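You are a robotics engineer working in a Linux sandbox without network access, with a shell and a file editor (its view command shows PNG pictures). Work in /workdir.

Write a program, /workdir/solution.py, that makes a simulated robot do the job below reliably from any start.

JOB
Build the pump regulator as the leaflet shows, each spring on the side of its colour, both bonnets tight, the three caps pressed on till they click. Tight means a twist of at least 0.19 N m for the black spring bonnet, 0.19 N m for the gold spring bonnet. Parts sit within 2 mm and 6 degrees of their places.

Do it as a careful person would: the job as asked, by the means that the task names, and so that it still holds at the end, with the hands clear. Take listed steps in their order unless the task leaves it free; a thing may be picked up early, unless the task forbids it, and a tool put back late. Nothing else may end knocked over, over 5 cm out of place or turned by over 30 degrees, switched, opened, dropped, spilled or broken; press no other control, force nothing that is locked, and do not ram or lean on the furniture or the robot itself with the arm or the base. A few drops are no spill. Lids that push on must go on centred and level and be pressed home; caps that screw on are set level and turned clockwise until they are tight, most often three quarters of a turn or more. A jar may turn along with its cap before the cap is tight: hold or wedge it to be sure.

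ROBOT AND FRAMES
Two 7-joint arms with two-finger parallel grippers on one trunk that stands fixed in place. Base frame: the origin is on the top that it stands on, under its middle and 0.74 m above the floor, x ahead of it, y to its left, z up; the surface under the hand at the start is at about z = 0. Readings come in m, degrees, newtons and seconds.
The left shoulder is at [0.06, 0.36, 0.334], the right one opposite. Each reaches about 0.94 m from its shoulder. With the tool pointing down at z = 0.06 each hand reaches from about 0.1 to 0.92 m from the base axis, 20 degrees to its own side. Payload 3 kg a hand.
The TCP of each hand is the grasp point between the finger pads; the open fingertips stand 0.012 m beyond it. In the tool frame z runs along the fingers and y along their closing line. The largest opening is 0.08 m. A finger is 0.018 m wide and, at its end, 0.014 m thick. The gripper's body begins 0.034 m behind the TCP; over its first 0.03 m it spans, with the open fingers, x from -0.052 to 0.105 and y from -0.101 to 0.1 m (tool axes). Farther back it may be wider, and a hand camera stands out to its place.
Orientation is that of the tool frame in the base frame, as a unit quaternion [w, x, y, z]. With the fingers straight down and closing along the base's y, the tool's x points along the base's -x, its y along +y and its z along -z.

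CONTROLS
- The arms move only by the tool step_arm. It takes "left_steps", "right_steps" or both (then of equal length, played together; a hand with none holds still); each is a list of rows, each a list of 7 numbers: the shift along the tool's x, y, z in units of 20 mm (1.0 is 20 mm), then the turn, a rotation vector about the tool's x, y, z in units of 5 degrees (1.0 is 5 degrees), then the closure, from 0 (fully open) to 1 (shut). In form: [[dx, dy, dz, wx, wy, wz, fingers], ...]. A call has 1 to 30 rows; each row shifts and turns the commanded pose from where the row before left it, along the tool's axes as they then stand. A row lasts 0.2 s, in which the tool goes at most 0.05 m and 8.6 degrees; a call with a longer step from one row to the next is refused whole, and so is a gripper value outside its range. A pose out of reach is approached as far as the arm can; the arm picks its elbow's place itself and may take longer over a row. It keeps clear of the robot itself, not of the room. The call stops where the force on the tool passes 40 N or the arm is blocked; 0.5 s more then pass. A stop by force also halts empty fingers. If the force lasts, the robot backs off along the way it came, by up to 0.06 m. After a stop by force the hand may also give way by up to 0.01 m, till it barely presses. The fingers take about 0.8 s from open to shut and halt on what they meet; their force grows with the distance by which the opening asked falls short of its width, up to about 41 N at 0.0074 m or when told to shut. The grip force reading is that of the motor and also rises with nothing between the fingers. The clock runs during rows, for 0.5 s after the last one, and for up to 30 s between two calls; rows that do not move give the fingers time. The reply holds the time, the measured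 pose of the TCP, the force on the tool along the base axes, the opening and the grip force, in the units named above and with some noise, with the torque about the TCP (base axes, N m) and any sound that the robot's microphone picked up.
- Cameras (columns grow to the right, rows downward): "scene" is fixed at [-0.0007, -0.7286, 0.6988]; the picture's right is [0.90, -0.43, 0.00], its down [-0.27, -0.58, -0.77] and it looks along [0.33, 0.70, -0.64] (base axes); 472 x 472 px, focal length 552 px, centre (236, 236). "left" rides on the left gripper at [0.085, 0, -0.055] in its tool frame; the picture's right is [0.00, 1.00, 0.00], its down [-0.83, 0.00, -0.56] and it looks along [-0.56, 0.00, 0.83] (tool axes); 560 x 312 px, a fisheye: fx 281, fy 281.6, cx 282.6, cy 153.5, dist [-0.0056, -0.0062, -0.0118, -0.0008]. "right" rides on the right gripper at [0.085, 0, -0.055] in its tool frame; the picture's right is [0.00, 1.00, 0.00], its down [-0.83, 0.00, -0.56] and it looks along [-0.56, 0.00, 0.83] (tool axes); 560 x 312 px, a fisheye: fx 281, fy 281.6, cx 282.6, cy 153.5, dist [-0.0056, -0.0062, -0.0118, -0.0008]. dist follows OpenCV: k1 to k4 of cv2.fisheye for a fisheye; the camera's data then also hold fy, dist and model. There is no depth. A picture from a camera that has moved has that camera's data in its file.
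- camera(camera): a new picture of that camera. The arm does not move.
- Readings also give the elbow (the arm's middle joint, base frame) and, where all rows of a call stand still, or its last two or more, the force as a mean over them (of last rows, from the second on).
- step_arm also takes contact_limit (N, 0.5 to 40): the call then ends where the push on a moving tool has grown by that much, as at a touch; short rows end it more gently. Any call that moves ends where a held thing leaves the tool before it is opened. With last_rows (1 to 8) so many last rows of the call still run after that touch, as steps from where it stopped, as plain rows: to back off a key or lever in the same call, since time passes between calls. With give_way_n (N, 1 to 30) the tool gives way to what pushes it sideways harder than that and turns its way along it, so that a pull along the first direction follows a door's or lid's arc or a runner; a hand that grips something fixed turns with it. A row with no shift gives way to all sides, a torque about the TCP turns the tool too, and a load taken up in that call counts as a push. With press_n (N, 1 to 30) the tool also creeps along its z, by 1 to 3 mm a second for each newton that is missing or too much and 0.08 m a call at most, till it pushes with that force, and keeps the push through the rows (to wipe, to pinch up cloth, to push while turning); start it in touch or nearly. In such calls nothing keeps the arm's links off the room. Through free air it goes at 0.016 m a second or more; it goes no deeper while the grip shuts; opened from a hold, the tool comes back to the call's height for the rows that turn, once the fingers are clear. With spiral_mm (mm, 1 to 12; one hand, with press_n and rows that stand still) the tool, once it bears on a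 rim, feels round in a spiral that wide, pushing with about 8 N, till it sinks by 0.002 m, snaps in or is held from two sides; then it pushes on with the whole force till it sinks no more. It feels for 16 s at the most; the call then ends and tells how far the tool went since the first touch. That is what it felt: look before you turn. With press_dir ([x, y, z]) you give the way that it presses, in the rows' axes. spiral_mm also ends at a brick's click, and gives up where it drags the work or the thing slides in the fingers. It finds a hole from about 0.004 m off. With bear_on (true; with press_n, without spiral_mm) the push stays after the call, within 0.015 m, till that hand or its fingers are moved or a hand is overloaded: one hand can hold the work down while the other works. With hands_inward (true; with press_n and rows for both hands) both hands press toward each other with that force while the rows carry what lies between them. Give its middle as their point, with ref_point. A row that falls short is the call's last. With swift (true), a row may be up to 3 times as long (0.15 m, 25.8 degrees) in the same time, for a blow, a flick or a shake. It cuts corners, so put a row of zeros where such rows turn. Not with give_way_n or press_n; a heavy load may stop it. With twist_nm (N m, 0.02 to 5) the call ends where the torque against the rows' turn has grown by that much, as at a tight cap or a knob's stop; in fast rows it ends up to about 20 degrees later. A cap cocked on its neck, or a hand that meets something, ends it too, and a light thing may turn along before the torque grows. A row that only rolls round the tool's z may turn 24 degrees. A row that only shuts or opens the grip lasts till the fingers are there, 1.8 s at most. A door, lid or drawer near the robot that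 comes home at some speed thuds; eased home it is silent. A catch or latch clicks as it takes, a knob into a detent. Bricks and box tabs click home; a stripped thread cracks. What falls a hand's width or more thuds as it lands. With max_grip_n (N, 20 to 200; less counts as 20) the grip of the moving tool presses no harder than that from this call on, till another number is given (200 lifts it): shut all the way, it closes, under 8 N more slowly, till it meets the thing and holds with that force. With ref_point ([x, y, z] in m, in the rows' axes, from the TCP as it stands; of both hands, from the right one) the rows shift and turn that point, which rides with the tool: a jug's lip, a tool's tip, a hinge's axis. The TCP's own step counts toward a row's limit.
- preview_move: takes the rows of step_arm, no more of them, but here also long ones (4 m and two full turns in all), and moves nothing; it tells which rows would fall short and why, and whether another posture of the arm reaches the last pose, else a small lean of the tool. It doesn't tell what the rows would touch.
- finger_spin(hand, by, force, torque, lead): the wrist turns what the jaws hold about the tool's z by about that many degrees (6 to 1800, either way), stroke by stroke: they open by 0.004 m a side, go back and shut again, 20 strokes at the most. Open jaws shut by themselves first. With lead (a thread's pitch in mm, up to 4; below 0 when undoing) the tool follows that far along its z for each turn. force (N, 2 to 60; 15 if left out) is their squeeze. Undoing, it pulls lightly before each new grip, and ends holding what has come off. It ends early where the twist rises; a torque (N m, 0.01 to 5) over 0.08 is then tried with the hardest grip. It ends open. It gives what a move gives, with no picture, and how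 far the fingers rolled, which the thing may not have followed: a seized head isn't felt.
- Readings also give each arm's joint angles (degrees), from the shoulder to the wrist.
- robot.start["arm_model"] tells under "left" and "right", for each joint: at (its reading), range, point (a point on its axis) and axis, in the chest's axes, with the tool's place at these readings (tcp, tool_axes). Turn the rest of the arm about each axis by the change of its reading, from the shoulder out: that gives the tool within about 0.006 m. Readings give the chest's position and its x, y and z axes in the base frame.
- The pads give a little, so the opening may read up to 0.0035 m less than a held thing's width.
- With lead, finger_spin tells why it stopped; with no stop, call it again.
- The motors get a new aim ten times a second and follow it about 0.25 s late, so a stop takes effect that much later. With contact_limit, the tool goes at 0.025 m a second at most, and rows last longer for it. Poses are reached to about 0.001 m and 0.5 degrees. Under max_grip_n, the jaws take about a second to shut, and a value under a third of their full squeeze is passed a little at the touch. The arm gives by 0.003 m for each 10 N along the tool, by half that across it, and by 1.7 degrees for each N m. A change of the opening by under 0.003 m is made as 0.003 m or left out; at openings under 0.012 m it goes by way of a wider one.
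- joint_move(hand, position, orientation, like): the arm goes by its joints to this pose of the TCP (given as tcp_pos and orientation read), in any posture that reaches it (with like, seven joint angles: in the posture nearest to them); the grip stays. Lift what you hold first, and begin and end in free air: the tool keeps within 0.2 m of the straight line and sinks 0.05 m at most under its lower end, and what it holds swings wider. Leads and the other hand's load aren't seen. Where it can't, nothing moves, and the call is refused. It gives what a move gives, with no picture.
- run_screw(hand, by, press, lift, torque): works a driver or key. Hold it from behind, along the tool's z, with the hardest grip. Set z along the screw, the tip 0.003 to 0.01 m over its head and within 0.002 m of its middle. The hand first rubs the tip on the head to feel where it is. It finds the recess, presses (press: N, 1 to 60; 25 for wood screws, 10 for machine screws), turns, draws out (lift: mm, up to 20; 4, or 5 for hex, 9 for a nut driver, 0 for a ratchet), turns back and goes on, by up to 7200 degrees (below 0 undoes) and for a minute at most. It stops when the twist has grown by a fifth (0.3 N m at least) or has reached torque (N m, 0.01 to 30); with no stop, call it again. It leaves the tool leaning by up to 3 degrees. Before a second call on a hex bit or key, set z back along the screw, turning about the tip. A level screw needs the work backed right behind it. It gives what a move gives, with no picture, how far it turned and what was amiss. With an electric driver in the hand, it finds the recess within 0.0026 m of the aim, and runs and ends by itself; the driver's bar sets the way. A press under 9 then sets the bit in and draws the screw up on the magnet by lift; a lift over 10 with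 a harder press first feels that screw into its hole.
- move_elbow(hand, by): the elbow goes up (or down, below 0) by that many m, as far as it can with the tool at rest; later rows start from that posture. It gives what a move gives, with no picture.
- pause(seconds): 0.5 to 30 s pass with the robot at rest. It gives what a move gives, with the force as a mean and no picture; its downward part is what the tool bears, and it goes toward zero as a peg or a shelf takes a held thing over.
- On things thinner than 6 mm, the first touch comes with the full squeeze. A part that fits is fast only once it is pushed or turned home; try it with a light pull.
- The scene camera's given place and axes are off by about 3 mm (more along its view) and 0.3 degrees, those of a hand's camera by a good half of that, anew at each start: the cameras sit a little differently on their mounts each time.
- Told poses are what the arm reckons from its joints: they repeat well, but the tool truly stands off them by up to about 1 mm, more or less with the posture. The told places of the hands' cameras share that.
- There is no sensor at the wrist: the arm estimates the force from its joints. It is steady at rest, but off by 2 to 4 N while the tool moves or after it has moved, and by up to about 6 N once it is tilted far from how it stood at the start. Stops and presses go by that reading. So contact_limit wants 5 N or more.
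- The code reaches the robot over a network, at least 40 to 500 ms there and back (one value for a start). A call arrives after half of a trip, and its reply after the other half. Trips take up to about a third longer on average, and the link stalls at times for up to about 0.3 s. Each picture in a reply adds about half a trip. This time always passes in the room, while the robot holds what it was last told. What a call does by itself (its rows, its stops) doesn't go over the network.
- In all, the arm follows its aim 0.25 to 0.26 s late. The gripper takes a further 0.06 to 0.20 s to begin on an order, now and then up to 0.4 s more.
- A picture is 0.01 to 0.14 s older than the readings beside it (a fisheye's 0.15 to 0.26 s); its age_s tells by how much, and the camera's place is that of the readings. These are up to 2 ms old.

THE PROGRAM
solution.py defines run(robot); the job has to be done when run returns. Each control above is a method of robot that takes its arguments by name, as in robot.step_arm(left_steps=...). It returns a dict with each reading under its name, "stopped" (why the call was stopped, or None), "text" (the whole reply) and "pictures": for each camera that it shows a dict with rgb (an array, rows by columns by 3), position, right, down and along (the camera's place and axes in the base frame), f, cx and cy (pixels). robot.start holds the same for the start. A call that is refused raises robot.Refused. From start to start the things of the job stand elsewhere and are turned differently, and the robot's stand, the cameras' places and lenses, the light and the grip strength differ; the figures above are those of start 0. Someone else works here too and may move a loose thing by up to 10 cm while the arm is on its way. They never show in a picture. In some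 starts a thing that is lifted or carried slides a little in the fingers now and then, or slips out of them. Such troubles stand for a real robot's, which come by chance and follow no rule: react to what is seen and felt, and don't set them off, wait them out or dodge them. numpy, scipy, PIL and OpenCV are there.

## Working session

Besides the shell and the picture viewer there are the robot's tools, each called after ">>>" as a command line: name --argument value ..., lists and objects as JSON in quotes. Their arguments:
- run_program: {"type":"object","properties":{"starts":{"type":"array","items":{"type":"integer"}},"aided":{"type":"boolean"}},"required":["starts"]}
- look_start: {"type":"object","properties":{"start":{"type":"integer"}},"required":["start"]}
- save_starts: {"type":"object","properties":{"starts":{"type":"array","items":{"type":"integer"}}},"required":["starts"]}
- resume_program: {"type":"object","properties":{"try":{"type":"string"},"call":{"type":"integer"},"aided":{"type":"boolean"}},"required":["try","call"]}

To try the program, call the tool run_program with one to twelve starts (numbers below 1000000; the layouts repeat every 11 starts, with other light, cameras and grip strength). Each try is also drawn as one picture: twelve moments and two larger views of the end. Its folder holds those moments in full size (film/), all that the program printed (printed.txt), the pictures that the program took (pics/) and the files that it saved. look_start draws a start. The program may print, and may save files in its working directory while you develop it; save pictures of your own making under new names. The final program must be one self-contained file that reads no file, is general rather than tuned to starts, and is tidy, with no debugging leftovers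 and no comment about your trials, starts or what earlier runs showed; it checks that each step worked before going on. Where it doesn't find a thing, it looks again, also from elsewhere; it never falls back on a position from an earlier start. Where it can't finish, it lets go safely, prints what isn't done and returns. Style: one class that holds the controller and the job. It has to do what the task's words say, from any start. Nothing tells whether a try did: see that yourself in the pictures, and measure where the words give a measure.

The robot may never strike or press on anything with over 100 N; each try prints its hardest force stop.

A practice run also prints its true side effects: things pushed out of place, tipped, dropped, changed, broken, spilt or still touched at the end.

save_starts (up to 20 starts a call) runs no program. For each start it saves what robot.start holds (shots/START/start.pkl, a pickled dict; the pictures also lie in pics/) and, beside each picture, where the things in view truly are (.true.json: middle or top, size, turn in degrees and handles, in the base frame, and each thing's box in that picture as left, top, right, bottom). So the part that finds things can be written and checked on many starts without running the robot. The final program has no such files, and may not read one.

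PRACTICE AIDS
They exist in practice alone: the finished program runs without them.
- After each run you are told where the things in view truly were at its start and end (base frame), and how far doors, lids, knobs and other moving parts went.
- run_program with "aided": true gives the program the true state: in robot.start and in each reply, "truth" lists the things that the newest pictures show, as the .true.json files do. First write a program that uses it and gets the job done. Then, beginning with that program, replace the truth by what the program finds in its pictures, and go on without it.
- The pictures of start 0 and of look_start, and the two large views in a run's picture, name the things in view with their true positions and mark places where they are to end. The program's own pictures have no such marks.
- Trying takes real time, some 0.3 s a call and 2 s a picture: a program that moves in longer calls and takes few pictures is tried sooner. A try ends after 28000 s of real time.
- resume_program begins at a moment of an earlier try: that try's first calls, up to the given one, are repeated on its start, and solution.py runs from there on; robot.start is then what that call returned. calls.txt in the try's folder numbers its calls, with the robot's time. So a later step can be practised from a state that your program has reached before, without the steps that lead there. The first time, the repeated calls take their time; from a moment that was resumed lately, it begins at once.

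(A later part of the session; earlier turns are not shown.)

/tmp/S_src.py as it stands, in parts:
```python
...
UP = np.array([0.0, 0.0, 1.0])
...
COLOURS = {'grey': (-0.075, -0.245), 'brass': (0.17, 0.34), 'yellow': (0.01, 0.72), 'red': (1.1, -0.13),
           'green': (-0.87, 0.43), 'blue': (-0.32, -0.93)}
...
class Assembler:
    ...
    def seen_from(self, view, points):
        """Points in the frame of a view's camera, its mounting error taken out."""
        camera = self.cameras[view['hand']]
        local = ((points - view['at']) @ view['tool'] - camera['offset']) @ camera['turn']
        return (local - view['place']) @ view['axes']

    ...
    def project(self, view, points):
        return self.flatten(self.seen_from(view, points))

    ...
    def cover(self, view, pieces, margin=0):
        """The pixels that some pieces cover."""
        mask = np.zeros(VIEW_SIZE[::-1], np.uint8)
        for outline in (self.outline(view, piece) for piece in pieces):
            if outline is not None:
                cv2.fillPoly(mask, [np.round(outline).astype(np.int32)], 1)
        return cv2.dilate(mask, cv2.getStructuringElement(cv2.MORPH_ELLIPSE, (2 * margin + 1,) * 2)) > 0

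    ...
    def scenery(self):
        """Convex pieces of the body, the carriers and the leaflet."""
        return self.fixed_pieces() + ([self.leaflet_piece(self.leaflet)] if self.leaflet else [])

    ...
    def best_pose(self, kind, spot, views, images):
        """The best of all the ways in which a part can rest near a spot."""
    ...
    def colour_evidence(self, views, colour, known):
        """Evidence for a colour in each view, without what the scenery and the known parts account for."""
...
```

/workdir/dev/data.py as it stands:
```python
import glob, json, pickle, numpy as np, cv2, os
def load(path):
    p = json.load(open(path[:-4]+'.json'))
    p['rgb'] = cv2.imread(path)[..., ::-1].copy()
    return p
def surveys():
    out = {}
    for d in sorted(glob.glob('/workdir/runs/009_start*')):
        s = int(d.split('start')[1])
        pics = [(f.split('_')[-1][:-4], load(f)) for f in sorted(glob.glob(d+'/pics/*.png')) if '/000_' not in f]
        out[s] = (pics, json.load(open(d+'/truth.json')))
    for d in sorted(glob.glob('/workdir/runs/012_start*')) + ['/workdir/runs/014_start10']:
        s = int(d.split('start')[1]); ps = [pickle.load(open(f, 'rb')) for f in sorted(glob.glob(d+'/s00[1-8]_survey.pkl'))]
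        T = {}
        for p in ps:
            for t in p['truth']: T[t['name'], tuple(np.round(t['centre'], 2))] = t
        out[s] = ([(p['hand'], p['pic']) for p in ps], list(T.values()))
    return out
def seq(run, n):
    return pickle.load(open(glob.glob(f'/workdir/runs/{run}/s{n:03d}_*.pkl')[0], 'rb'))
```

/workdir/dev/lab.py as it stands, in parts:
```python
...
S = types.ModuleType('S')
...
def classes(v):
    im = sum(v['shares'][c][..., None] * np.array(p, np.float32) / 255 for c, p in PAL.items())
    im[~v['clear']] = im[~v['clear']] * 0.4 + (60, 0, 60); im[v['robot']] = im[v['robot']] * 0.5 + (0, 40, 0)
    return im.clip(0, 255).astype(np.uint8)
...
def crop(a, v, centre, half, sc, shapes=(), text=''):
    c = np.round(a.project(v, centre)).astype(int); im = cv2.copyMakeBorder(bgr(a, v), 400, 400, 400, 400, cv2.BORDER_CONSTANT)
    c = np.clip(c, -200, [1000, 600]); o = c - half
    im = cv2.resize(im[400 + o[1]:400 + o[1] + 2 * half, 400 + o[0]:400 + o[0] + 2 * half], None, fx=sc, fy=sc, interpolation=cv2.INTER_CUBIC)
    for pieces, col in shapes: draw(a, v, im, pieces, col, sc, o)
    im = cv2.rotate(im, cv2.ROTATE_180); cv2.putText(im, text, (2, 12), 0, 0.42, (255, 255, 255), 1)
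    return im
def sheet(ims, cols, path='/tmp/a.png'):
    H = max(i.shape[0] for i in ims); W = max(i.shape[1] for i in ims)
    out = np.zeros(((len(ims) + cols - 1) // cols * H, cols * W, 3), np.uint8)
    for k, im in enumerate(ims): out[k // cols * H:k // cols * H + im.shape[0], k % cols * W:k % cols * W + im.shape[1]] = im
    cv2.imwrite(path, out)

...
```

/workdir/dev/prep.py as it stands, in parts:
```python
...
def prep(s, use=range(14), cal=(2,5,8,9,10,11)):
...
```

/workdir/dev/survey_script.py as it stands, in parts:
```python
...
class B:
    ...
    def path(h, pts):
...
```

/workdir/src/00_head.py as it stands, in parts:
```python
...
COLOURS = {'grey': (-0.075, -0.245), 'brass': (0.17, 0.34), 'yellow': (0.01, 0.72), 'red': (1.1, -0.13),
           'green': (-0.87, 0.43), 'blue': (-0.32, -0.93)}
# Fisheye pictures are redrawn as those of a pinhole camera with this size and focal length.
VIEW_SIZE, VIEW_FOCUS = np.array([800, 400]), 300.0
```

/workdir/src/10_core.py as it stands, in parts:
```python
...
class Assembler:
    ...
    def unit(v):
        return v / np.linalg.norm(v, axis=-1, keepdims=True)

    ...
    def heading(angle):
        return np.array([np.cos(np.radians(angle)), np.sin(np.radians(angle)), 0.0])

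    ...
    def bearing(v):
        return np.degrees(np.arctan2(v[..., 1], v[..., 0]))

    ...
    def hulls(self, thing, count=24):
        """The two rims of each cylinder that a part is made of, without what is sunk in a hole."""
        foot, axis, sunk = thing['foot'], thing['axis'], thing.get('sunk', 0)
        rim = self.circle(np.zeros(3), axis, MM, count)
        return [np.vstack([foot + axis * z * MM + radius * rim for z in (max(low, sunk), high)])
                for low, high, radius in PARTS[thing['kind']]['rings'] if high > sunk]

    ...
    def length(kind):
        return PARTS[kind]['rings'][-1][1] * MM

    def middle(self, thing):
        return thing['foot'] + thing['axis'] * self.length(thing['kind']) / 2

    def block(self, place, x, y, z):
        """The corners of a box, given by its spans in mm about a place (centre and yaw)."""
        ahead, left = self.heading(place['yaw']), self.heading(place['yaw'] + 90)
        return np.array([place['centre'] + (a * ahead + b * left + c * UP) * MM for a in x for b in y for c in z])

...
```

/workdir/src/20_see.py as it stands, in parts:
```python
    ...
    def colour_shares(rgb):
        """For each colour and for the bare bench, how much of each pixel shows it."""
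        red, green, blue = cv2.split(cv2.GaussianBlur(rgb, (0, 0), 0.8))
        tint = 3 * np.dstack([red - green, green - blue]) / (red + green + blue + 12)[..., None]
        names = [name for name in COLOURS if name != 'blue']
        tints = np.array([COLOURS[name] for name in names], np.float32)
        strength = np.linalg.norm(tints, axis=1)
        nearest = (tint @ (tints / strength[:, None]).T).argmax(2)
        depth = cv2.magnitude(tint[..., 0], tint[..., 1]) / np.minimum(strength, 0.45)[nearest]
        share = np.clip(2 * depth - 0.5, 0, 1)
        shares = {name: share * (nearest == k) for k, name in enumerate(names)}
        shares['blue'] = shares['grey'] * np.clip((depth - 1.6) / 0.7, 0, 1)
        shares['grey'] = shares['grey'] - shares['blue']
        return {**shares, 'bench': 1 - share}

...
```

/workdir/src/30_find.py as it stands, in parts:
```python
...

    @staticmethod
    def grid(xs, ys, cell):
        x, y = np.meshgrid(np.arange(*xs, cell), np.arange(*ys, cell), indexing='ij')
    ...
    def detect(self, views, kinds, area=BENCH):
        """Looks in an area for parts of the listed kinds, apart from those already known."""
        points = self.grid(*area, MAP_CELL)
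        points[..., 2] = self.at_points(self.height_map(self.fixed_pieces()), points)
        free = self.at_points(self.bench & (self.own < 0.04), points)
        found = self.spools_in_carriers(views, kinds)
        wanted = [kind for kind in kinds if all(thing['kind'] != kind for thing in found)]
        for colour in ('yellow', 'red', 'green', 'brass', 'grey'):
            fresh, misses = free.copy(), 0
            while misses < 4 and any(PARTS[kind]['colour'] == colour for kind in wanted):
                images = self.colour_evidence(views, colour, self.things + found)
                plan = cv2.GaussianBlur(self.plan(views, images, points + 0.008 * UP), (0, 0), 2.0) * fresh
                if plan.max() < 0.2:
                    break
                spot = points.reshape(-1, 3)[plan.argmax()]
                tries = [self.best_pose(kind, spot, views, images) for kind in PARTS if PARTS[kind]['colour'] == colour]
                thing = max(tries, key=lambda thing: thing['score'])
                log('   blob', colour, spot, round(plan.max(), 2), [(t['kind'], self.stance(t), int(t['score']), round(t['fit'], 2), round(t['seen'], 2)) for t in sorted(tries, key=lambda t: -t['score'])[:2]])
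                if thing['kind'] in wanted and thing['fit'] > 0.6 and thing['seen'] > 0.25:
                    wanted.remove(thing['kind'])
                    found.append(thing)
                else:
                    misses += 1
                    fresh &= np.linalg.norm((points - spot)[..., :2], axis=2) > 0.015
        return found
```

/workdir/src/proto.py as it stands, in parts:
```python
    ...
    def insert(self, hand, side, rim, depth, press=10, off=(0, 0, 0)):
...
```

```bash
cd /workdir && cat src/proto.py src/exp4.py dev/lab.py dev/prep.py dev/t_detect.py
```

```text
    # prototype with truth
    def snap(self, hand, tag=''):
        r = self.robot.camera(camera=hand)
        self.note(r)
        self.n = getattr(self, 'n', 0) + 1
        import pickle
        pickle.dump(dict(pic=r['pictures'][hand], truth=r['truth'], now={k: v for k, v in self.now.items() if k not in ('pictures', 'truth', 'text')}, hand=hand, tag=tag), open('s%03d_%s.pkl' % (self.n, tag.replace(' ', '_')), 'wb'))
        return r

    def note(self, r):
        for t in r['truth']:
            c = np.array(t['centre'])
            if t['name'] in PARTS:
                axis = UP.copy() if t['tilt'] < 20 else -UP if t['tilt'] > 160 else -self.heading(t['yaw'])
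                foot = c - axis * self.length(t['name']) / 2
                if t['tilt'] < 20: foot[2] = t['foot_top_z'][0]
                same = [x for x in self.things if x['kind'] == t['name']]
                if len(same) < (2 if t['name'] in ('spring seat', 'spring guide') else 1) and not any(np.linalg.norm(x['foot'] - foot) < 0.02 for x in same) and not (self.held and self.held['kind'] == t['name']):
                    self.things.append(dict(kind=t['name'], foot=foot, axis=axis))
                elif same:
                    x = min(same, key=lambda x: np.linalg.norm(x['foot'] - foot))
                    if np.linalg.norm(x['foot'] - foot) < 0.11 and not (self.held and self.held['kind'] == t['name']): x.update(foot=foot, axis=axis) if not 20 < t['tilt'] < 160 else x.update(foot=c - x['axis'] * 0.042)
            elif 'carrier' in t['name']:
                if not any(np.linalg.norm(x['centre'][:2] - c[:2]) < 0.02 for x in self.carriers):
                    self.carriers.append(dict(centre=c * [1, 1, 0], yaw=t['yaw']))
                if 'right' in t['name']: self.body = dict(centre=np.array([0.32, c[1] - 0.24, 0]), yaw=0.0)
            elif 'leaflet' in t['name']:
                yaw = t['yaw'] + 90
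                self.leaflet = dict(centre=c * [1, 1, 0] - self.heading(yaw) * 0.0965, yaw=yaw)
        self.truth = r['truth']

    def tell(self, kind):
        for t in self.truth:
            if t['name'] == kind: log('      truth', t['name'], t['centre'], 'tilt', t['tilt'], 'yaw', t['yaw'], t['foot_top_z'])

    def state(self, hand, tag):
        log('  ', tag, self.pose(hand)[0], 'F', self.force(hand), 'T', self.now[hand + '_torque'], 'w', self.opening(hand), self.now[hand + '_grasp_force'], self.now['stopped'], 't', self.now['t'])

    def survey(self):
        self.note(self.robot.start)
        order = sorted(SIDE, key=lambda h: -abs(self.pose(h)[0][1]))
        for hand in order:
            p = self.pose(hand)[0]
            self.play(hand, self.rows(hand, [(np.array([p[0], p[1], 0.36]), self.frame(0.0)), (np.array([0.45, SIDE[hand] * 0.45, 0.36]), self.frame(0.0))], 0.045))
            self.park(hand)
        for hand in order:
            self.use(hand)
            s = SIDE[hand]
            for x, y, yaw in ((.39, .42, 0), (.36, .12, 0), (.34, .12, -175), (.4, .42, -175)):
                self.travel(hand, np.array([x, s * y, .27]), self.frame(s * yaw))
                self.snap(hand, 'survey')

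    def pick(self, thing):
        while True:
            was = thing['foot'].copy()
            found = self.choose(self.grasp_options(thing), self.relief(thing))
            if not found: raise Failed('no grasp ' + thing['kind'])
            hand, point, axes, opening = found
            self.closure[hand] = 1 - opening / 0.08
            self.travel(hand, point + 0.06 * UP, axes)
            self.snap(hand, 'hover ' + thing['kind'])
            if np.linalg.norm(thing['foot'] - was) > 0.002: log('MOVED'); continue
            self.move(hand, point + 0.028 * UP, axes); self.settle(hand, point + 0.028 * UP, axes)
            self.snap(hand, 'near ' + thing['kind'])
            if np.linalg.norm(thing['foot'] - was) > 0.002: log('MOVED'); continue
            break
        self.move(hand, point, axes, 0.005, contact_limit=8); self.state(hand, 'down')
        if self.now['stopped']: raise Failed('touch')
        self.snap(hand, 'at ' + thing['kind'])
        self.set_jaws(hand, 0.0); self.state(hand, 'shut')
        at, tool = self.pose(hand)
        self.things.remove(thing) if False else None
        self.things = [t for t in self.things if t is not thing]
        self.held = dict(kind=thing['kind'], foot=tool.T @ (thing['foot'] - at) * [1, 0, 1], axis=tool.T @ thing['axis'])
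        self.move(hand, point + 0.04 * UP, axes, 0.01); self.state(hand, 'lifted')
        self.snap(hand, 'held ' + thing['kind']); self.tell(thing['kind'])
        return hand

    def stage(self, hand):
        held = self.held
        _, point, axes, opening = self.choose(self.resting_options(hand), self.relief(), (hand,), 0.03)
        self.travel(hand, point + 0.03 * UP, axes)
        self.settle(hand, point + 0.01 * UP, axes)
        self.snap(hand, 'stage ' + held['kind']); self.tell(held['kind'])
        self.move(hand, point - 0.004 * UP, axes, 0.002, contact_limit=5); self.state(hand, 'set down'); log(point)
        self.set_jaws(hand, opening)
        at, tool = self.pose(hand)
        thing = dict(kind=held['kind'], foot=(at + tool @ held['foot']), axis=tool @ held['axis'])
        self.things.append(thing); self.held = None
        self.move(hand, at + 0.05 * UP, axes, 0.01)
        self.snap(hand, 'staged ' + held['kind']); self.tell(held['kind'])
        return thing

    def fetch(self, kind):
        thing = [t for t in self.things if t['kind'] == kind and t['foot'][2] < 0.03 and not t.get('done')][0]
        while True:
            hand = self.pick(thing)
            if self.held['axis'][2] < (-0.998 if 'bonnet' in kind else -0.5): return hand
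            thing = self.stage(hand)

    def insert(self, hand, side, rim, depth, press=10, off=(0, 0, 0)):
        kind = self.held['kind']
        tilts, askew = self.holding_tilt(90)
        axes = self.frame(0.0, tilts[np.argmin(askew)])
        target = self.port(side) + rim * UP - axes @ self.held['foot'] + off
        self.travel(hand, target + 0.025 * UP, axes)
        self.settle(hand, target + 0.025 * UP, axes)
        self.snap(hand, 'over ' + kind); self.tell(kind)
        self.move(hand, target + 0.005 * UP, axes, 0.005); self.settle(hand, target + 0.005 * UP, axes)
        self.snap(hand, 'close ' + kind)
        log('  target', target)
        self.move(hand, target - depth * UP, axes, 0.002, contact_limit=5); self.state(hand, 'descend')
        sunk = target[2] - self.pose(hand)[0][2]
        log('  sunk', round(sunk * 1000, 1))
        if self.now['stopped'] and sunk < 0.003:
            self.play(hand, self.still(hand, 2), press_n=press, spiral_mm=3, press_dir=(axes.T @ -UP).tolist()); self.state(hand, 'spiral'); self.say()
            log('  sunk', round((target[2] - self.pose(hand)[0][2]) * 1000, 1))
        self.snap(hand, 'in ' + kind); self.tell(kind)

    def say(self):
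        log('   SAY', [l for l in self.now['text'].split('\n') if not l.startswith(('left_', 'right_', 'chest', 't:', 'truth', 'left j', 'right j'))][:4])

    def release(self, hand):
        kind = self.held['kind']
        at, tool = self.pose(hand)
        self.things.append(dict(kind=kind, foot=at + tool @ self.held['foot'], axis=UP.copy(), done=True)); self.held = None
        self.set_jaws(hand, self.opening(hand) + 0.012); self.state(hand, 'open')
        self.move(hand, at + 0.04 * UP, tool, 0.01)
        self.snap(hand, 'after ' + kind); self.tell(kind)

    def run(self):
        self.survey()
        for kind, side, rim, depth in (('damping jet', 0, 0.068, 0.008), ('jet cap', 0, 0.068, 0.010), ('pressure spool', 1, 0.078, 0.032), ('flow spool', -1, 0.078, 0.032),
                ('spring seat', 1, 0.088, 0.011), ('spring seat', -1, 0.088, 0.011), ('red regulator spring', 1, 0.093, 0.008), ('green regulator spring', -1, 0.093, 0.008),
                ('spring guide', 1, 0.123, 0.014), ('spring guide', -1, 0.123, 0.014), ('black spring bonnet', 1, 0.132, 0.066), ('gold spring bonnet', -1, 0.132, 0.066),
                ('red tamper cap', 1, 0.152, 0.014), ('green tamper cap', -1, 0.152, 0.014)):
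            log('=====', kind)
            hand = self.fetch(kind)
            self.insert(hand, side, rim, depth)
            if 'cap' in kind:
                for f in (15, 30):
                    self.play(hand, self.still(hand, 8), press_n=f); self.state(hand, 'press'); self.say()
            if 'bonnet' in kind:
                for k in range(4):
                    self.now = self.robot.finger_spin(hand=hand, by=360, force=30, torque=0.3, lead=1.5)
                    self.state(hand, 'spin'); self.say()
                    self.snap(hand, 'spun ' + kind); self.tell(kind)
            self.release(hand)
        self.park(hand)
        self.snap('scene')


np.set_printoptions(precision=4, suppress=True)
OWN = {}
LOG = open('log.txt', 'w')
def log(*a):
    print(*a, file=LOG, flush=True)


def run(robot):
    Assembler(robot).run()

def run(robot):
    self = Assembler(robot)
    order = sorted(SIDE, key=lambda h: -abs(self.pose(h)[0][1]))
    for hand in order:
        p = self.pose(hand)[0]
        self.play(hand, self.rows(hand, [(np.array([p[0], p[1], 0.36]), self.frame(0.0)), (np.array([0.45, SIDE[hand] * 0.45, 0.36]), self.frame(0.0))], 0.045))
        self.park(hand)
    views = []
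    def go(hand, p, *angles):
        ok = self.reachable(hand, self.route(hand, p, self.frame(*angles)))
        log('go', hand, p, angles, ok)
        if ok: self.travel(hand, p, self.frame(*angles))
        views.append(self.look(hand))
    for hand in order:
        self.use(hand)
        s = SIDE[hand]
        for x, y, z, yaw in ((.39, .42, .27, 0), (.33, .24, .21, 70), (.36, .12, .27, 0), (.27, .13, .21, -90), (.27, .13, .21, -160), (.34, .12, .27, -175), (.4, .42, .27, -175), (.38, .4, .21, -90)):
            go(hand, np.array([x, s * y, z]), s * yaw)
        self.find_fixtures(views)
        for side, z, yaw, tilt in ((0, .135, -175, 0), (0, .135, -90, 0), (1, .15, 0, 0), (-1, .15, 0, 0), (0, .115, 0, 0), (0, .135, 0, 26)):
            go(hand, self.port(side) + z * UP, s * yaw, tilt)
import sys, os, glob, pickle, types, time, numpy as np, cv2
sys.path.insert(0, '/workdir/dev')
from data import *
from scipy.spatial.transform import Rotation
cwd = os.getcwd(); os.chdir('/tmp')
S = types.ModuleType('S')
_src = ''.join(open(f).read() for f in sorted(glob.glob('/workdir/src/[0-9]*.py')))
open('/tmp/S_src.py', 'w').write(_src)
exec(compile(_src, '/tmp/S_src.py', 'exec'), S.__dict__)
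os.chdir(cwd)
MM, UP = S.MM, S.UP
class Fake:
    def __init__(s, n=0): s.start = pickle.load(open(f'/workdir/shots/{n % 11}/start.pkl', 'rb'))
def fresh(n=0): return S.Assembler(Fake(n))
def tool_of(pic):
    C = np.array([pic['right'], pic['down'], pic['along']]).T
    a = np.radians(34.1); M = np.array([[0, 1, 0], [-np.cos(a), 0, -np.sin(a)], [-np.sin(a), 0, np.cos(a)]]).T
    R = Rotation.from_matrix(C @ M.T).as_matrix()
    return np.array(pic['position']) - R @ [0.085, 0, -0.055], R
def mkview(a, hand, pic, now=None):
    if now is None:
        at, R = tool_of(pic); q = Rotation.from_matrix(R).as_quat()
        now = dict(a.now); now[hand + '_tcp_pos'] = at; now[hand + '_orientation'] = [q[3], *q[:3]]; now[hand + '_grip_width'] = 0.08
        other = 'left' if hand == 'right' else 'right'
        now[hand + '_joint angles'] = np.degrees(a.inverse(hand, at[None], R[None])[0][0])
        now[other + '_joint angles'] = np.degrees(a.inverse(other, np.array([[0.25, S.SIDE[other] * 0.76, 0.38]]), a.frame(np.array([0.0])))[0][0])
    a.now = now
    return a.view(hand, pic)
def sview(a, run, n):
    p = seq(run, n); v = mkview(a, p['hand'], p['pic'], p['now']); v['truth'] = p['truth']; v['tag'] = p['tag']; v['now'] = p['now']
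    return v
PAL = dict(grey=(200, 200, 200), brass=(40, 120, 200), yellow=(0, 255, 255), red=(0, 0, 255), green=(0, 200, 0), blue=(255, 80, 0))
def bgr(a, v): return v['rgb'][..., ::-1].copy()
def classes(v):
    im = sum(v['shares'][c][..., None] * np.array(p, np.float32) / 255 for c, p in PAL.items())
    im[~v['clear']] = im[~v['clear']] * 0.4 + (60, 0, 60); im[v['robot']] = im[v['robot']] * 0.5 + (0, 40, 0)
    return im.clip(0, 255).astype(np.uint8)
def draw(a, v, im, pieces, col=(255, 0, 255), sc=1, off=(0, 0)):
    pts, _ = a.rim_points(v, pieces)
    for p in (a.project(v, pts) - off + 0.5) * sc - 0.5:
        if abs(p).max() < 1e4: cv2.circle(im, tuple(np.round(p * 4).astype(int).tolist()), 3, col, -1, cv2.LINE_AA, 2)
def crop(a, v, centre, half, sc, shapes=(), text=''):
    c = np.round(a.project(v, centre)).astype(int); im = cv2.copyMakeBorder(bgr(a, v), 400, 400, 400, 400, cv2.BORDER_CONSTANT)
    c = np.clip(c, -200, [1000, 600]); o = c - half
    im = cv2.resize(im[400 + o[1]:400 + o[1] + 2 * half, 400 + o[0]:400 + o[0] + 2 * half], None, fx=sc, fy=sc, interpolation=cv2.INTER_CUBIC)
    for pieces, col in shapes: draw(a, v, im, pieces, col, sc, o)
    im = cv2.rotate(im, cv2.ROTATE_180); cv2.putText(im, text, (2, 12), 0, 0.42, (255, 255, 255), 1)
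    return im
def sheet(ims, cols, path='/tmp/a.png'):
    H = max(i.shape[0] for i in ims); W = max(i.shape[1] for i in ims)
    out = np.zeros(((len(ims) + cols - 1) // cols * H, cols * W, 3), np.uint8)
    for k, im in enumerate(ims): out[k // cols * H:k // cols * H + im.shape[0], k % cols * W:k % cols * W + im.shape[1]] = im
    cv2.imwrite(path, out)

def run18(s):
    a = fresh(s); vs = []; T = {}
    for n in range(1, 29):
        try: v = sview(a, f'018_start{s}', n)
        except Exception: break
        v['n'] = (n - 1) % 14; vs.append(v)
        for t in v['truth']: T[t['name'], tuple(np.round(t['centre'], 2))] = t
    y = [t for t in T.values() if t['name'] == 'right spool carrier'][0]['centre'][1] - 0.24
    return a, vs, list(T.values()), np.array([0.32, round(y, 2), 0])
from lab import *
def prep(s, use=range(14), cal=(2,5,8,9,10,11)):
    a,vs,T,c=run18(s)
    for hand in ('left','right'):
        V={v['n']:v for v in vs if v['hand']==hand}
        a.body=dict(centre=c+[.002,-.002,0],yaw=0.5); a.calibrate(hand,[V[k] for k in cal])
    vs=[v for v in vs if v['n'] in use]
    a.find_fixtures(vs); a.body=a.cameras['right']['body']; a.find_bench(vs)
    return a,vs,T,c
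import sys; sys.path.insert(0,'/workdir/dev')
from prep import *
out=[]
S.log=lambda *a: out.append(a)
KINDS=list(S.PARTS)+['spring seat','spring guide']
use=eval(sys.argv[1]); only=[int(x) for x in sys.argv[2:]]
for s in only or range(25,36):
    a,vs,T,c=prep(s,use); out.clear(); t=time.time()
    F=a.detect(vs,KINDS); errs=[]; bad=[]
    for f in F:
        c=[x for x in T if x['name']==f['kind']]
        if not c: bad.append(('no truth',f['kind'])); continue
        x=min(c,key=lambda x:np.linalg.norm(a.middle(f)-x['centre'])); e=np.linalg.norm(a.middle(f)-x['centre'])*1000
        ax=UP if x['tilt']<20 else -a.heading(x['yaw']); ang=np.degrees(np.arccos(np.clip(ax@f['axis'],-1,1)))
        errs.append(e)
        if e>3.5 or ang>5: bad.append((f['kind'],a.stance(f),round(e),round(ang),a.middle(f).round(3)))
    miss=list(KINDS)
    for f in F: miss.remove(f['kind'])
    print(s,'err',np.round(np.median(errs),1),'minfit',round(min(f.get('fit',1) for f in F),2),'minseen',round(min(f.get('seen',1) for f in F),2),'miss',miss,'bad',bad,round(time.time()-t,1),[np.sort(o[2])[-2:] for o in out if o[0]=='   holes'])
    if only:
        for o in out: print(*[str(x).replace('np.float64','') for x in o])
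```

View /workdir/start0/pics/000_scene.png

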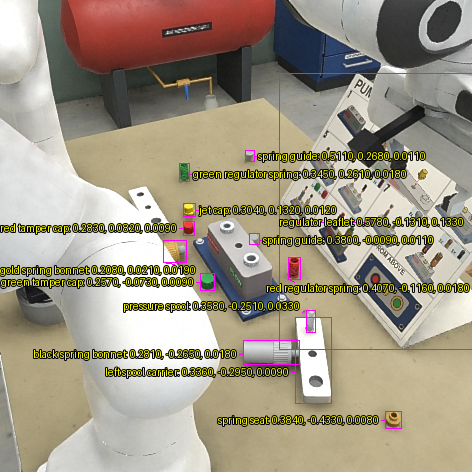

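```bash
cd /workdir && python3 dev/t_detect.py "range(11)" 27 33; ls runs; df -h . | tail -1; cat dev/data.py
```

```text
27 err 1.0 minfit 0.79 minseen 0.62 miss ['flow spool', 'spring guide', 'spring guide'] bad [] 20.3 [array([0.28, 0.66]), array([0.3 , 0.31])]
   holes pressure spool [0.27, 0.28, 0.25, 0.66, 0.24, 0.23]
   holes flow spool [0.3, 0.31, 0.28, 0.25, 0.27]
   blob yellow [0.388 0.004 0.   ] 0.94 [('jet cap', 'upright', 13160, (0.98), (0.81))]
   blob red [0.208 0.094 0.   ] 0.95 [('red regulator spring', 'upright', 11548, (0.99), (0.93)), ('red tamper cap', 'upright', 7270, (0.96), (0.92))]
   blob red [0.376 0.356 0.   ] 0.94 [('red tamper cap', 'upright', 5524, (0.95), (0.93)), ('red regulator spring', 'upright', 2844, (0.34), (0.9))]
   blob green [ 0.32  -0.096  0.   ] 0.92 [('green tamper cap', 'upright', 9538, (0.94), (0.62)), ('green regulator spring', 'lying', 7482, (0.91), (0.47))]
   blob green [0.052 0.2   0.   ] 0.89 [('green regulator spring', 'upright', 5103, (0.95), (0.62)), ('green tamper cap', 'lying', 3158, (0.8), (0.66))]
   blob brass [0.356 0.198 0.   ] 0.97 [('gold spring bonnet', 'lying', 65010, (0.96), (0.81)), ('spring seat', 'inverted', 10066, (0.99), (0.97))]
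   blob brass [0.212 0.038 0.   ] 0.94 [('spring seat', 'upright', 4651, (0.88), (0.91)), ('damping jet', 'lying', 3510, (0.97), (0.95))]
   blob brass [ 0.018 -0.114  0.   ] 0.81 [('spring seat', 'upright', 1791, (0.79), (0.66)), ('damping jet', 'lying', 1460, (0.92), (0.71))]
   blob brass [0.068 0.116 0.   ] 0.72 [('damping jet', 'upright', 1493, (0.84), (0.66)), ('spring seat', 'lying', 917, (0.45), (0.64))]
   blob grey [ 0.47  -0.364  0.   ] 0.91 [('black spring bonnet', 'lying', 11124, (0.9), (0.87)), ('flow spool', 'lying', 3710, (0.99), (0.78))]
   blob grey [0.122 0.032 0.   ] 0.54 [('spring guide', 'upright', 2464, (0.52), (0.73)), ('pressure spool', 'lying', -1792, (-0.27), (0.78))]
   blob grey [0.434 0.41  0.   ] 0.48 [('pressure spool', 'upright', 1359, (0.62), (0.48)), ('flow spool', 'upright', 903, (0.35), (0.5))]
   blob grey [ 0.244 -0.244  0.   ] 0.44 [('spring guide', 'upright', 2260, (0.5), (0.79)), ('pressure spool', 'upright', -662, (-0.09), (0.74))]
   blob grey [0.074 0.278 0.   ] 0.32 [('spring guide', 'lying', -70, (0.79), (0.07)), ('pressure spool', 'lying', -140, (0.75), (0.06))]
33 err 1.0 minfit 0.77 minseen 0.41 miss ['flow spool', 'spring guide'] bad [('black spring bonnet', 'lying', 2, 46, array([ 0.281, -0.267,  0.017]))] 22.6 [array([0.37, 0.56]), array([0.36, 0.38])]
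   holes pressure spool [0.28, 0.29, 0.24, 0.56, 0.37, 0.33]
   holes flow spool [0.31, 0.3, 0.26, 0.38, 0.36]
   blob yellow [0.304 0.132 0.   ] 0.97 [('jet cap', 'upright', 11707, (1.0), (0.87))]
   blob red [0.284 0.082 0.   ] 0.96 [('red tamper cap', 'upright', 9334, (0.98), (0.84)), ('red regulator spring', 'upright', 4596, (0.33), (0.85))]
   blob red [ 0.408 -0.116  0.   ] 0.94 [('red regulator spring', 'upright', 14490, (0.99), (0.74)), ('red tamper cap', 'upright', 9347, (0.96), (0.72))]
   blob green [ 0.256 -0.074  0.   ] 0.95 [('green tamper cap', 'upright', 9980, (0.92), (0.76)), ('green regulator spring', 'lying', 6333, (0.72), (0.54))]
   blob green [0.346 0.262 0.   ] 0.93 [('green regulator spring', 'upright', 9198, (0.96), (0.71)), ('green tamper cap', 'lying', 6711, (0.89), (0.83))]
   blob brass [0.202 0.02  0.   ] 0.97 [('gold spring bonnet', 'lying', 27071, (0.93), (0.58)), ('spring seat', 'inverted', 5377, (0.96), (0.87))]
   blob brass [ 0.068 -0.116  0.   ] 0.91 [('spring seat', 'upright', 2386, (0.87), (0.7)), ('damping jet', 'lying', 1835, (0.96), (0.73))]
   blob brass [ 0.384 -0.432  0.   ] 0.88 [('spring seat', 'upright', 2147, (0.86), (0.79)), ('damping jet', 'lying', 1651, (0.97), (0.83))]
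   blob brass [ 0.088 -0.012  0.   ] 0.7 [('damping jet', 'upright', 1164, (0.77), (0.41)), ('spring seat', 'lying', 567, (0.34), (0.59))]
   blob grey [ 0.294 -0.278  0.   ] 0.97 [('black spring bonnet', 'lying', 36280, (0.93), (0.6)), ('flow spool', 'lying', 13569, (1.01), (0.8))]
   blob grey [ 0.38  -0.008  0.   ] 0.79 [('spring guide', 'upright', 8557, (0.83), (0.72)), ('flow spool', 'lying', 3416, (0.57), (0.37))]
   blob grey [0.124 0.19  0.   ] 0.66 [('pressure spool', 'upright', 2780, (0.82), (0.55)), ('flow spool', 'upright', 2328, (0.6), (0.53))]
   blob grey [0.516 0.268 0.   ] 0.43 [('spring guide', 'upright', 896, (0.43), (0.67)), ('pressure spool', 'lying', -464, (-0.14), (0.77))]
   blob grey [0.072 0.274 0.   ] 0.23 [('spring guide', 'lying', -118, (0.78), (0.06)), ('pressure spool', 'lying', -166, (0.73), (0.05))]
002_start9
003_start9
004_start9
005_start2
006_start10
006_start4
007_start4
008_start11
008_start12
008_start13
009_start14
009_start15
009_start16
009_start17
009_start18
009_start19
009_start20
009_start21
009_start22
009_start23
009_start24
010_start10
011_start10
012_start0
012_start1
012_start2
012_start5
012_start7
013_start10
014_start10
015_start10
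016_start10
017_start10
018_start25
018_start26
018_start27
018_start28
018_start29
018_start30
018_start31
018_start32
018_start33
018_start34
018_start35
/dev/vda        252G  2.2G   79G   3% /
import glob, json, pickle, numpy as np, cv2, os
def load(path):
    p = json.load(open(path[:-4]+'.json'))
    p['rgb'] = cv2.imread(path)[..., ::-1].copy()
    return p
def surveys():
    out = {}
    for d in sorted(glob.glob('/workdir/runs/009_start*')):
        s = int(d.split('start')[1])
        pics = [(f.split('_')[-1][:-4], load(f)) for f in sorted(glob.glob(d+'/pics/*.png')) if '/000_' not in f]
        out[s] = (pics, json.load(open(d+'/truth.json')))
    for d in sorted(glob.glob('/workdir/runs/012_start*')) + ['/workdir/runs/014_start10']:
        s = int(d.split('start')[1]); ps = [pickle.load(open(f, 'rb')) for f in sorted(glob.glob(d+'/s00[1-8]_survey.pkl'))]
        T = {}
        for p in ps:
            for t in p['truth']: T[t['name'], tuple(np.round(t['centre'], 2))] = t
        out[s] = ([(p['hand'], p['pic']) for p in ps], list(T.values()))
    return out
def seq(run, n):
    return pickle.load(open(glob.glob(f'/workdir/runs/{run}/s{n:03d}_*.pkl')[0], 'rb'))
```

```bash
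cd /workdir && cat > dev/t_grey.py <<'E'
import sys; sys.path.insert(0,'/workdir/dev')
from prep import *
s=int(sys.argv[1])
a,vs,T,c=prep(s,range(11))
ims=[]
seen=[]
for t in T:
    if t['name'] in ('flow spool','spring guide'):
        c=np.array(t['centre'])
        if any(np.linalg.norm(c-x)<.02 for x in seen): continue
        seen.append(c)
        th=dict(kind=t['name'],foot=c*[1,1,0],axis=UP)
        order=sorted(vs,key=lambda v: np.linalg.norm(a.seen_from(v,c))+10*(np.abs(a.project(v,c)-[400,200])>[380,180]).any()+10*(not v['clear'][tuple(np.clip(a.project(v,c).astype(int),0,[799,399])[::-1])]))
        for layer in (0,1):
          for v in order[:6]:
            w=v if layer==0 else dict(v,rgb=classes(v)[...,::-1])
            ims.append(crop(a,w,c,36,3,[(a.hulls(th),(255,0,255))] if layer else [],str(v['n'])))
sheet(ims,6)
E
python3 dev/t_grey.py 27
```

```text
(no output)
```

View /tmp/a.png

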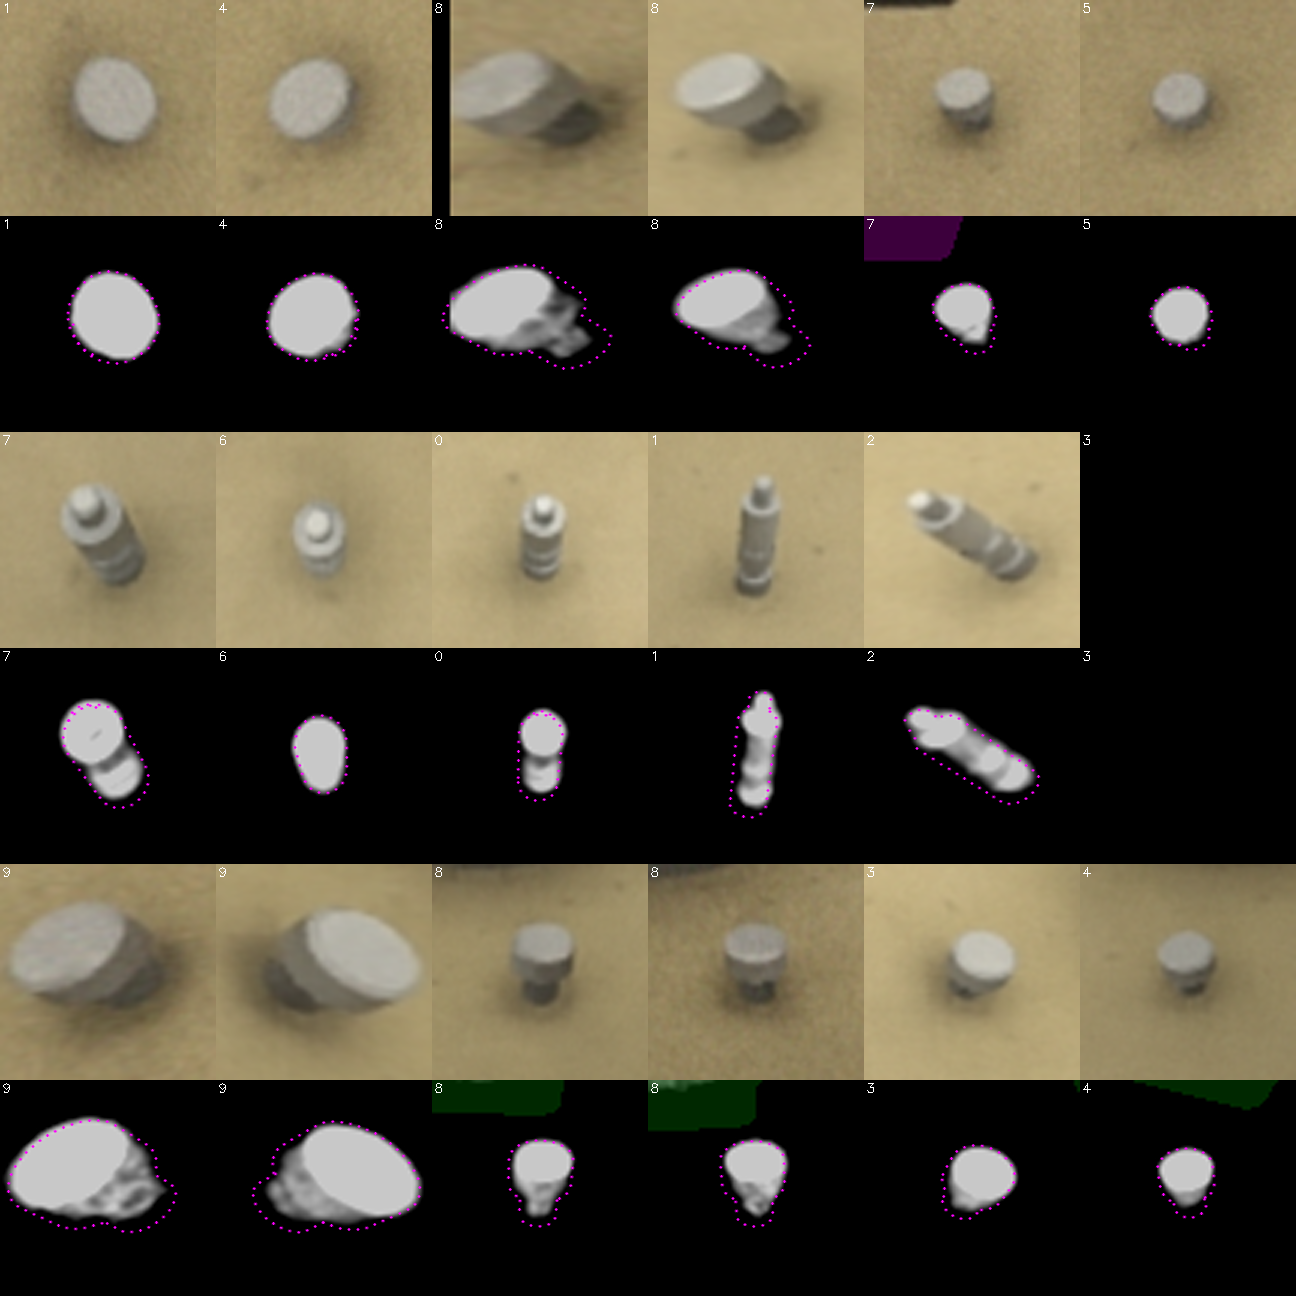

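```bash
cd /workdir && cat > dev/t_grey2.py <<'E'
import sys; sys.path.insert(0,'/workdir/dev')
from prep import *
for s in range(25,36):
    a,vs,T,c=prep(s,range(11))
    things=[]
    for t in T:
        if t['name'] in S.PARTS:
            c=np.array(t['centre']); ax=UP if t['tilt']<20 else -a.heading(t['yaw'])
            things.append(dict(kind=t['name'],foot=c-ax*a.length(t['name'])/2,axis=ax))
    D=[];G=[];N=[]
    for v in vs:
        rgb=v['rgb']/a.cameras[v['hand']]['bench']
        red, green, blue = cv2.split(cv2.GaussianBlur(rgb, (0, 0), 0.8))
        tint = 3 * np.dstack([red - green, green - blue]) / (red + green + blue + 12)[..., None]
        g=np.array(S.COLOURS['grey']); depth=tint@g/(g@g)
        P=[p for t in things for p in a.hulls(t)]
        hid=a.cover(v,P+a.scenery(),5)
        m=a.cover(v,[a.block(S.ORIGIN,(50,440),(-450,500),(0,))])&v['clear']&~v['robot']&~hid
        D.append(depth[m]); N.append(depth[m&a.cover(v,P,12)])
        k=cv2.erode(a.cover(v,[p for t in things if t['kind'] in('flow spool','spring guide') for p in a.hulls(t)]).astype(np.uint8),np.ones((3,3)))>0
        G.append(depth[k&v['clear']&~v['robot']&~a.cover(v,a.scenery())])
    D,G,N=map(np.concatenate,(D,G,N))
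    print(s,'bench',np.percentile(D,[1,50,90,99,99.9]).round(2),'near',np.percentile(N,[1,50,90,99]).round(2),'grey',np.percentile(G,[2,5,10,20,30,50,90]).round(2))
E
python3 dev/t_grey2.py
```

```text
25 bench [-0.2  -0.06  0.01  0.06  0.6 ] near [-0.23 -0.08 -0.01  0.05] grey [0.16 0.3  0.45 0.66 0.78 0.9  1.03]
26 bench [-0.14 -0.04  0.01  0.06  0.15] near [-0.16 -0.06  0.    0.09] grey [0.16 0.31 0.48 0.68 0.81 0.94 1.04]
27 bench [-0.19 -0.05  0.01  0.06  0.13] near [-0.21 -0.07 -0.    0.05] grey [0.05 0.16 0.29 0.47 0.56 0.72 0.99]
28 bench [-0.15 -0.03  0.05  0.16  0.26] near [-0.14 -0.01  0.08  0.19] grey [0.33 0.46 0.57 0.72 0.8  0.92 1.06]
29 bench [-0.14 -0.05  0.01  0.06  0.16] near [-0.15 -0.05  0.01  0.06] grey [0.24 0.38 0.52 0.66 0.75 0.85 1.01]
30 bench [-0.19 -0.04  0.03  0.08  0.17] near [-0.21 -0.06  0.03  0.11] grey [0.13 0.26 0.41 0.58 0.67 0.77 0.94]
31 bench [-0.2  -0.06  0.01  0.05  0.09] near [-0.21 -0.08 -0.02  0.05] grey [0.22 0.36 0.49 0.62 0.71 0.81 0.96]
32 bench [-0.16 -0.05  0.02  0.07  0.14] near [-0.17 -0.05  0.02  0.08] grey [0.21 0.35 0.48 0.64 0.71 0.84 1.01]
33 bench [-0.19 -0.06  0.01  0.08  0.99] near [-0.21 -0.07  0.02  0.99] grey [0.2  0.34 0.49 0.65 0.74 0.88 1.  ]
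34 bench [-0.19 -0.06  0.01  0.06  0.24] near [-0.21 -0.09 -0.01  0.09] grey [0.19 0.32 0.47 0.64 0.75 0.89 1.02]
35 bench [-0.18 -0.05  0.01  0.06  0.12] near [-0.21 -0.07  0.01  0.08] grey [0.23 0.38 0.51 0.66 0.74 0.87 0.99]
```

```bash
cd /workdir && python3 - <<'E'
import re
p='src/00_head.py'; s=open(p).read()
s=s.replace("""           'green': (-0.87, 0.43), 'blue': (-0.32, -0.93)}
""","""           'green': (-0.87, 0.43), 'blue': (-0.32, -0.93)}
# From how strong a tint on a pixel counts as showing a colour; blue is told from grey by its strength.
FAINTEST = {'grey': 0.078, 'brass': 0.19, 'yellow': 0.22, 'red': 0.22, 'green': 0.22}
""")
open(p,'w').write(s)
p='src/20_see.py'; s=open(p).read()
old=s[s.index("        names = [name for name in COLOURS if name != 'blue']"):s.index("        shares['grey'] = shares['grey'] - shares['blue']")]
new="""        nearest = (tint @ cls.unit(np.array([COLOURS[name] for name in FAINTEST], np.float32)).T).argmax(2)
        strength = cv2.magnitude(tint[..., 0], tint[..., 1])
        share = np.clip(strength / np.array(list(FAINTEST.values()), np.float32)[nearest] - 0.5, 0, 1)
        shares = {name: share * (nearest == k) for k, name in enumerate(FAINTEST)}
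        shares['blue'] = shares['grey'] * np.clip((strength - 0.41) / 0.18, 0, 1)
"""
s=s.replace(old,new).replace("""    @staticmethod
    def colour_shares(rgb):""","""    @classmethod
    def colour_shares(cls, rgb):""")
open(p,'w').write(s)
p='src/30_find.py'; s=open(p).read()
s=s.replace("""        wanted = [kind for kind in kinds if all(thing['kind'] != kind for thing in found)]
""","""        wanted = list(kinds)
        for thing in found:
            wanted.remove(thing['kind'])
""")
open(p,'w').write(s)
E
(python3 dev/t_detect.py "range(11)" 27 33 > /tmp/o1.txt &  python3 dev/t_detect.py "range(11)" 25 28 > /tmp/o2.txt; wait); grep -E "err|grey" /tmp/o1.txt /tmp/o2.txt -h
```

```text
27 err 1.0 minfit 0.75 minseen 0.61 miss [] bad [] 18.4 [array([0.28, 0.67]), array([0.3 , 0.31])]
   blob grey [ 0.466 -0.366  0.   ] 0.93 [('black spring bonnet', 'lying', 12728, (0.97), (0.93)), ('flow spool', 'lying', 3940, (0.99), (0.82))]
   blob grey [0.126 0.032 0.   ] 0.8 [('spring guide', 'upright', 4489, (0.77), (0.87)), ('pressure spool', 'lying', -300, (-0.03), (0.87))]
   blob grey [ 0.244 -0.244  0.   ] 0.77 [('spring guide', 'upright', 4127, (0.75), (0.92)), ('pressure spool', 'upright', 611, (0.11), (0.81))]
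   blob grey [0.436 0.41  0.   ] 0.76 [('flow spool', 'upright', 3142, (0.77), (0.66)), ('pressure spool', 'upright', 3077, (0.9), (0.67))]
33 err 1.0 minfit 0.73 minseen 0.41 miss [] bad [('black spring bonnet', 'lying', 2, 46, array([ 0.281, -0.267,  0.017]))] 21.0 [array([0.38, 0.56]), array([0.37, 0.39])]
   blob grey [ 0.292 -0.272  0.   ] 0.97 [('black spring bonnet', 'lying', 41822, (0.99), (0.64)), ('flow spool', 'lying', 15236, (1.0), (0.9))]
   blob grey [ 0.38  -0.008  0.   ] 0.89 [('spring guide', 'upright', 10396, (0.94), (0.77)), ('flow spool', 'lying', 4832, (0.69), (0.4))]
   blob grey [0.124 0.19  0.   ] 0.79 [('flow spool', 'upright', 4047, (0.85), (0.62)), ('pressure spool', 'upright', 3864, (0.94), (0.65))]
   blob grey [0.514 0.268 0.   ] 0.74 [('spring guide', 'upright', 1921, (0.73), (0.78)), ('pressure spool', 'lying', 167, (0.08), (0.84))]
25 err 1.0 minfit 0.78 minseen 0.58 miss [] bad [] 18.7 [array([0.34, 0.58]), array([0.35, 0.36])]
   blob grey [ 0.388 -0.25   0.   ] 0.95 [('black spring bonnet', 'lying', 23169, (0.97), (0.83)), ('flow spool', 'lying', 6532, (0.99), (0.88))]
   blob grey [0.296 0.26  0.   ] 0.83 [('flow spool', 'upright', 9227, (0.97), (0.69)), ('pressure spool', 'upright', 7840, (0.99), (0.72))]
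   blob grey [0.482 0.278 0.   ] 0.79 [('spring guide', 'upright', 2394, (0.78), (0.73)), ('pressure spool', 'upright', 338, (0.13), (0.67))]
   blob grey [ 0.324 -0.29   0.   ] 0.79 [('spring guide', 'upright', 3166, (0.82), (0.85)), ('pressure spool', 'upright', 950, (0.24), (0.85))]
28 err 0.9 minfit 0.81 minseen 0.57 miss [] bad [] 21.3 [array([0.3 , 0.63]), array([0.32, 0.34])]
   blob grey [ 0.342 -0.094  0.   ] 0.97 [('black spring bonnet', 'lying', 59100, (0.98), (0.75)), ('flow spool', 'lying', 19408, (1.0), (0.95))]
   blob grey [ 0.296 -0.16   0.   ] 0.89 [('spring guide', 'upright', 5373, (0.94), (0.68)), ('flow spool', 'upright', 2307, (0.37), (0.61))]
   blob grey [0.222 0.106 0.   ] 0.87 [('flow spool', 'upright', 9199, (0.97), (0.89)), ('pressure spool', 'upright', 7832, (1.0), (0.92))]
   blob grey [0.288 0.506 0.   ] 0.78 [('spring guide', 'upright', 1088, (0.94), (0.76)), ('pressure spool', 'lying', 295, (0.27), (0.79))]
```

```bash
cd /workdir && cat > /tmp/t.py <<'E'
import sys; sys.path.insert(0,'/workdir/dev')
from prep import *
a,vs,T,c=prep(33,range(11))
print([(t['centre'],t['yaw'],t['tilt']) for t in T if 'black' in t['name']])
im=a.colour_evidence(vs,'grey',[])
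th=a.best_pose('black spring bonnet',np.array([.292,-.272,0]),vs,im); print(th, a.bearing(th['axis']))
c=a.middle(th)
order=sorted(vs,key=lambda v: np.linalg.norm(a.seen_from(v,c))+10*(np.abs(a.project(v,c)-[400,200])>[380,180]).any())
sheet([crop(a,v,c,90,2,[(a.hulls(th),(255,0,255))],str(v['n'])) for v in order[:6]],3)
E
python3 /tmp/t.py
```

```text
[([0.281, -0.265, 0.018], -162.0, 89)]
{'kind': 'black spring bonnet', 'foot': array([ 0.2435, -0.2471,  0.0167]), 'axis': array([ 0.8828, -0.4694,  0.0175]), 'score': np.float64(41822.059830322265), 'fit': np.float64(0.9853458615022895), 'seen': np.float64(0.6432055785563556)} -27.999999999999996
```

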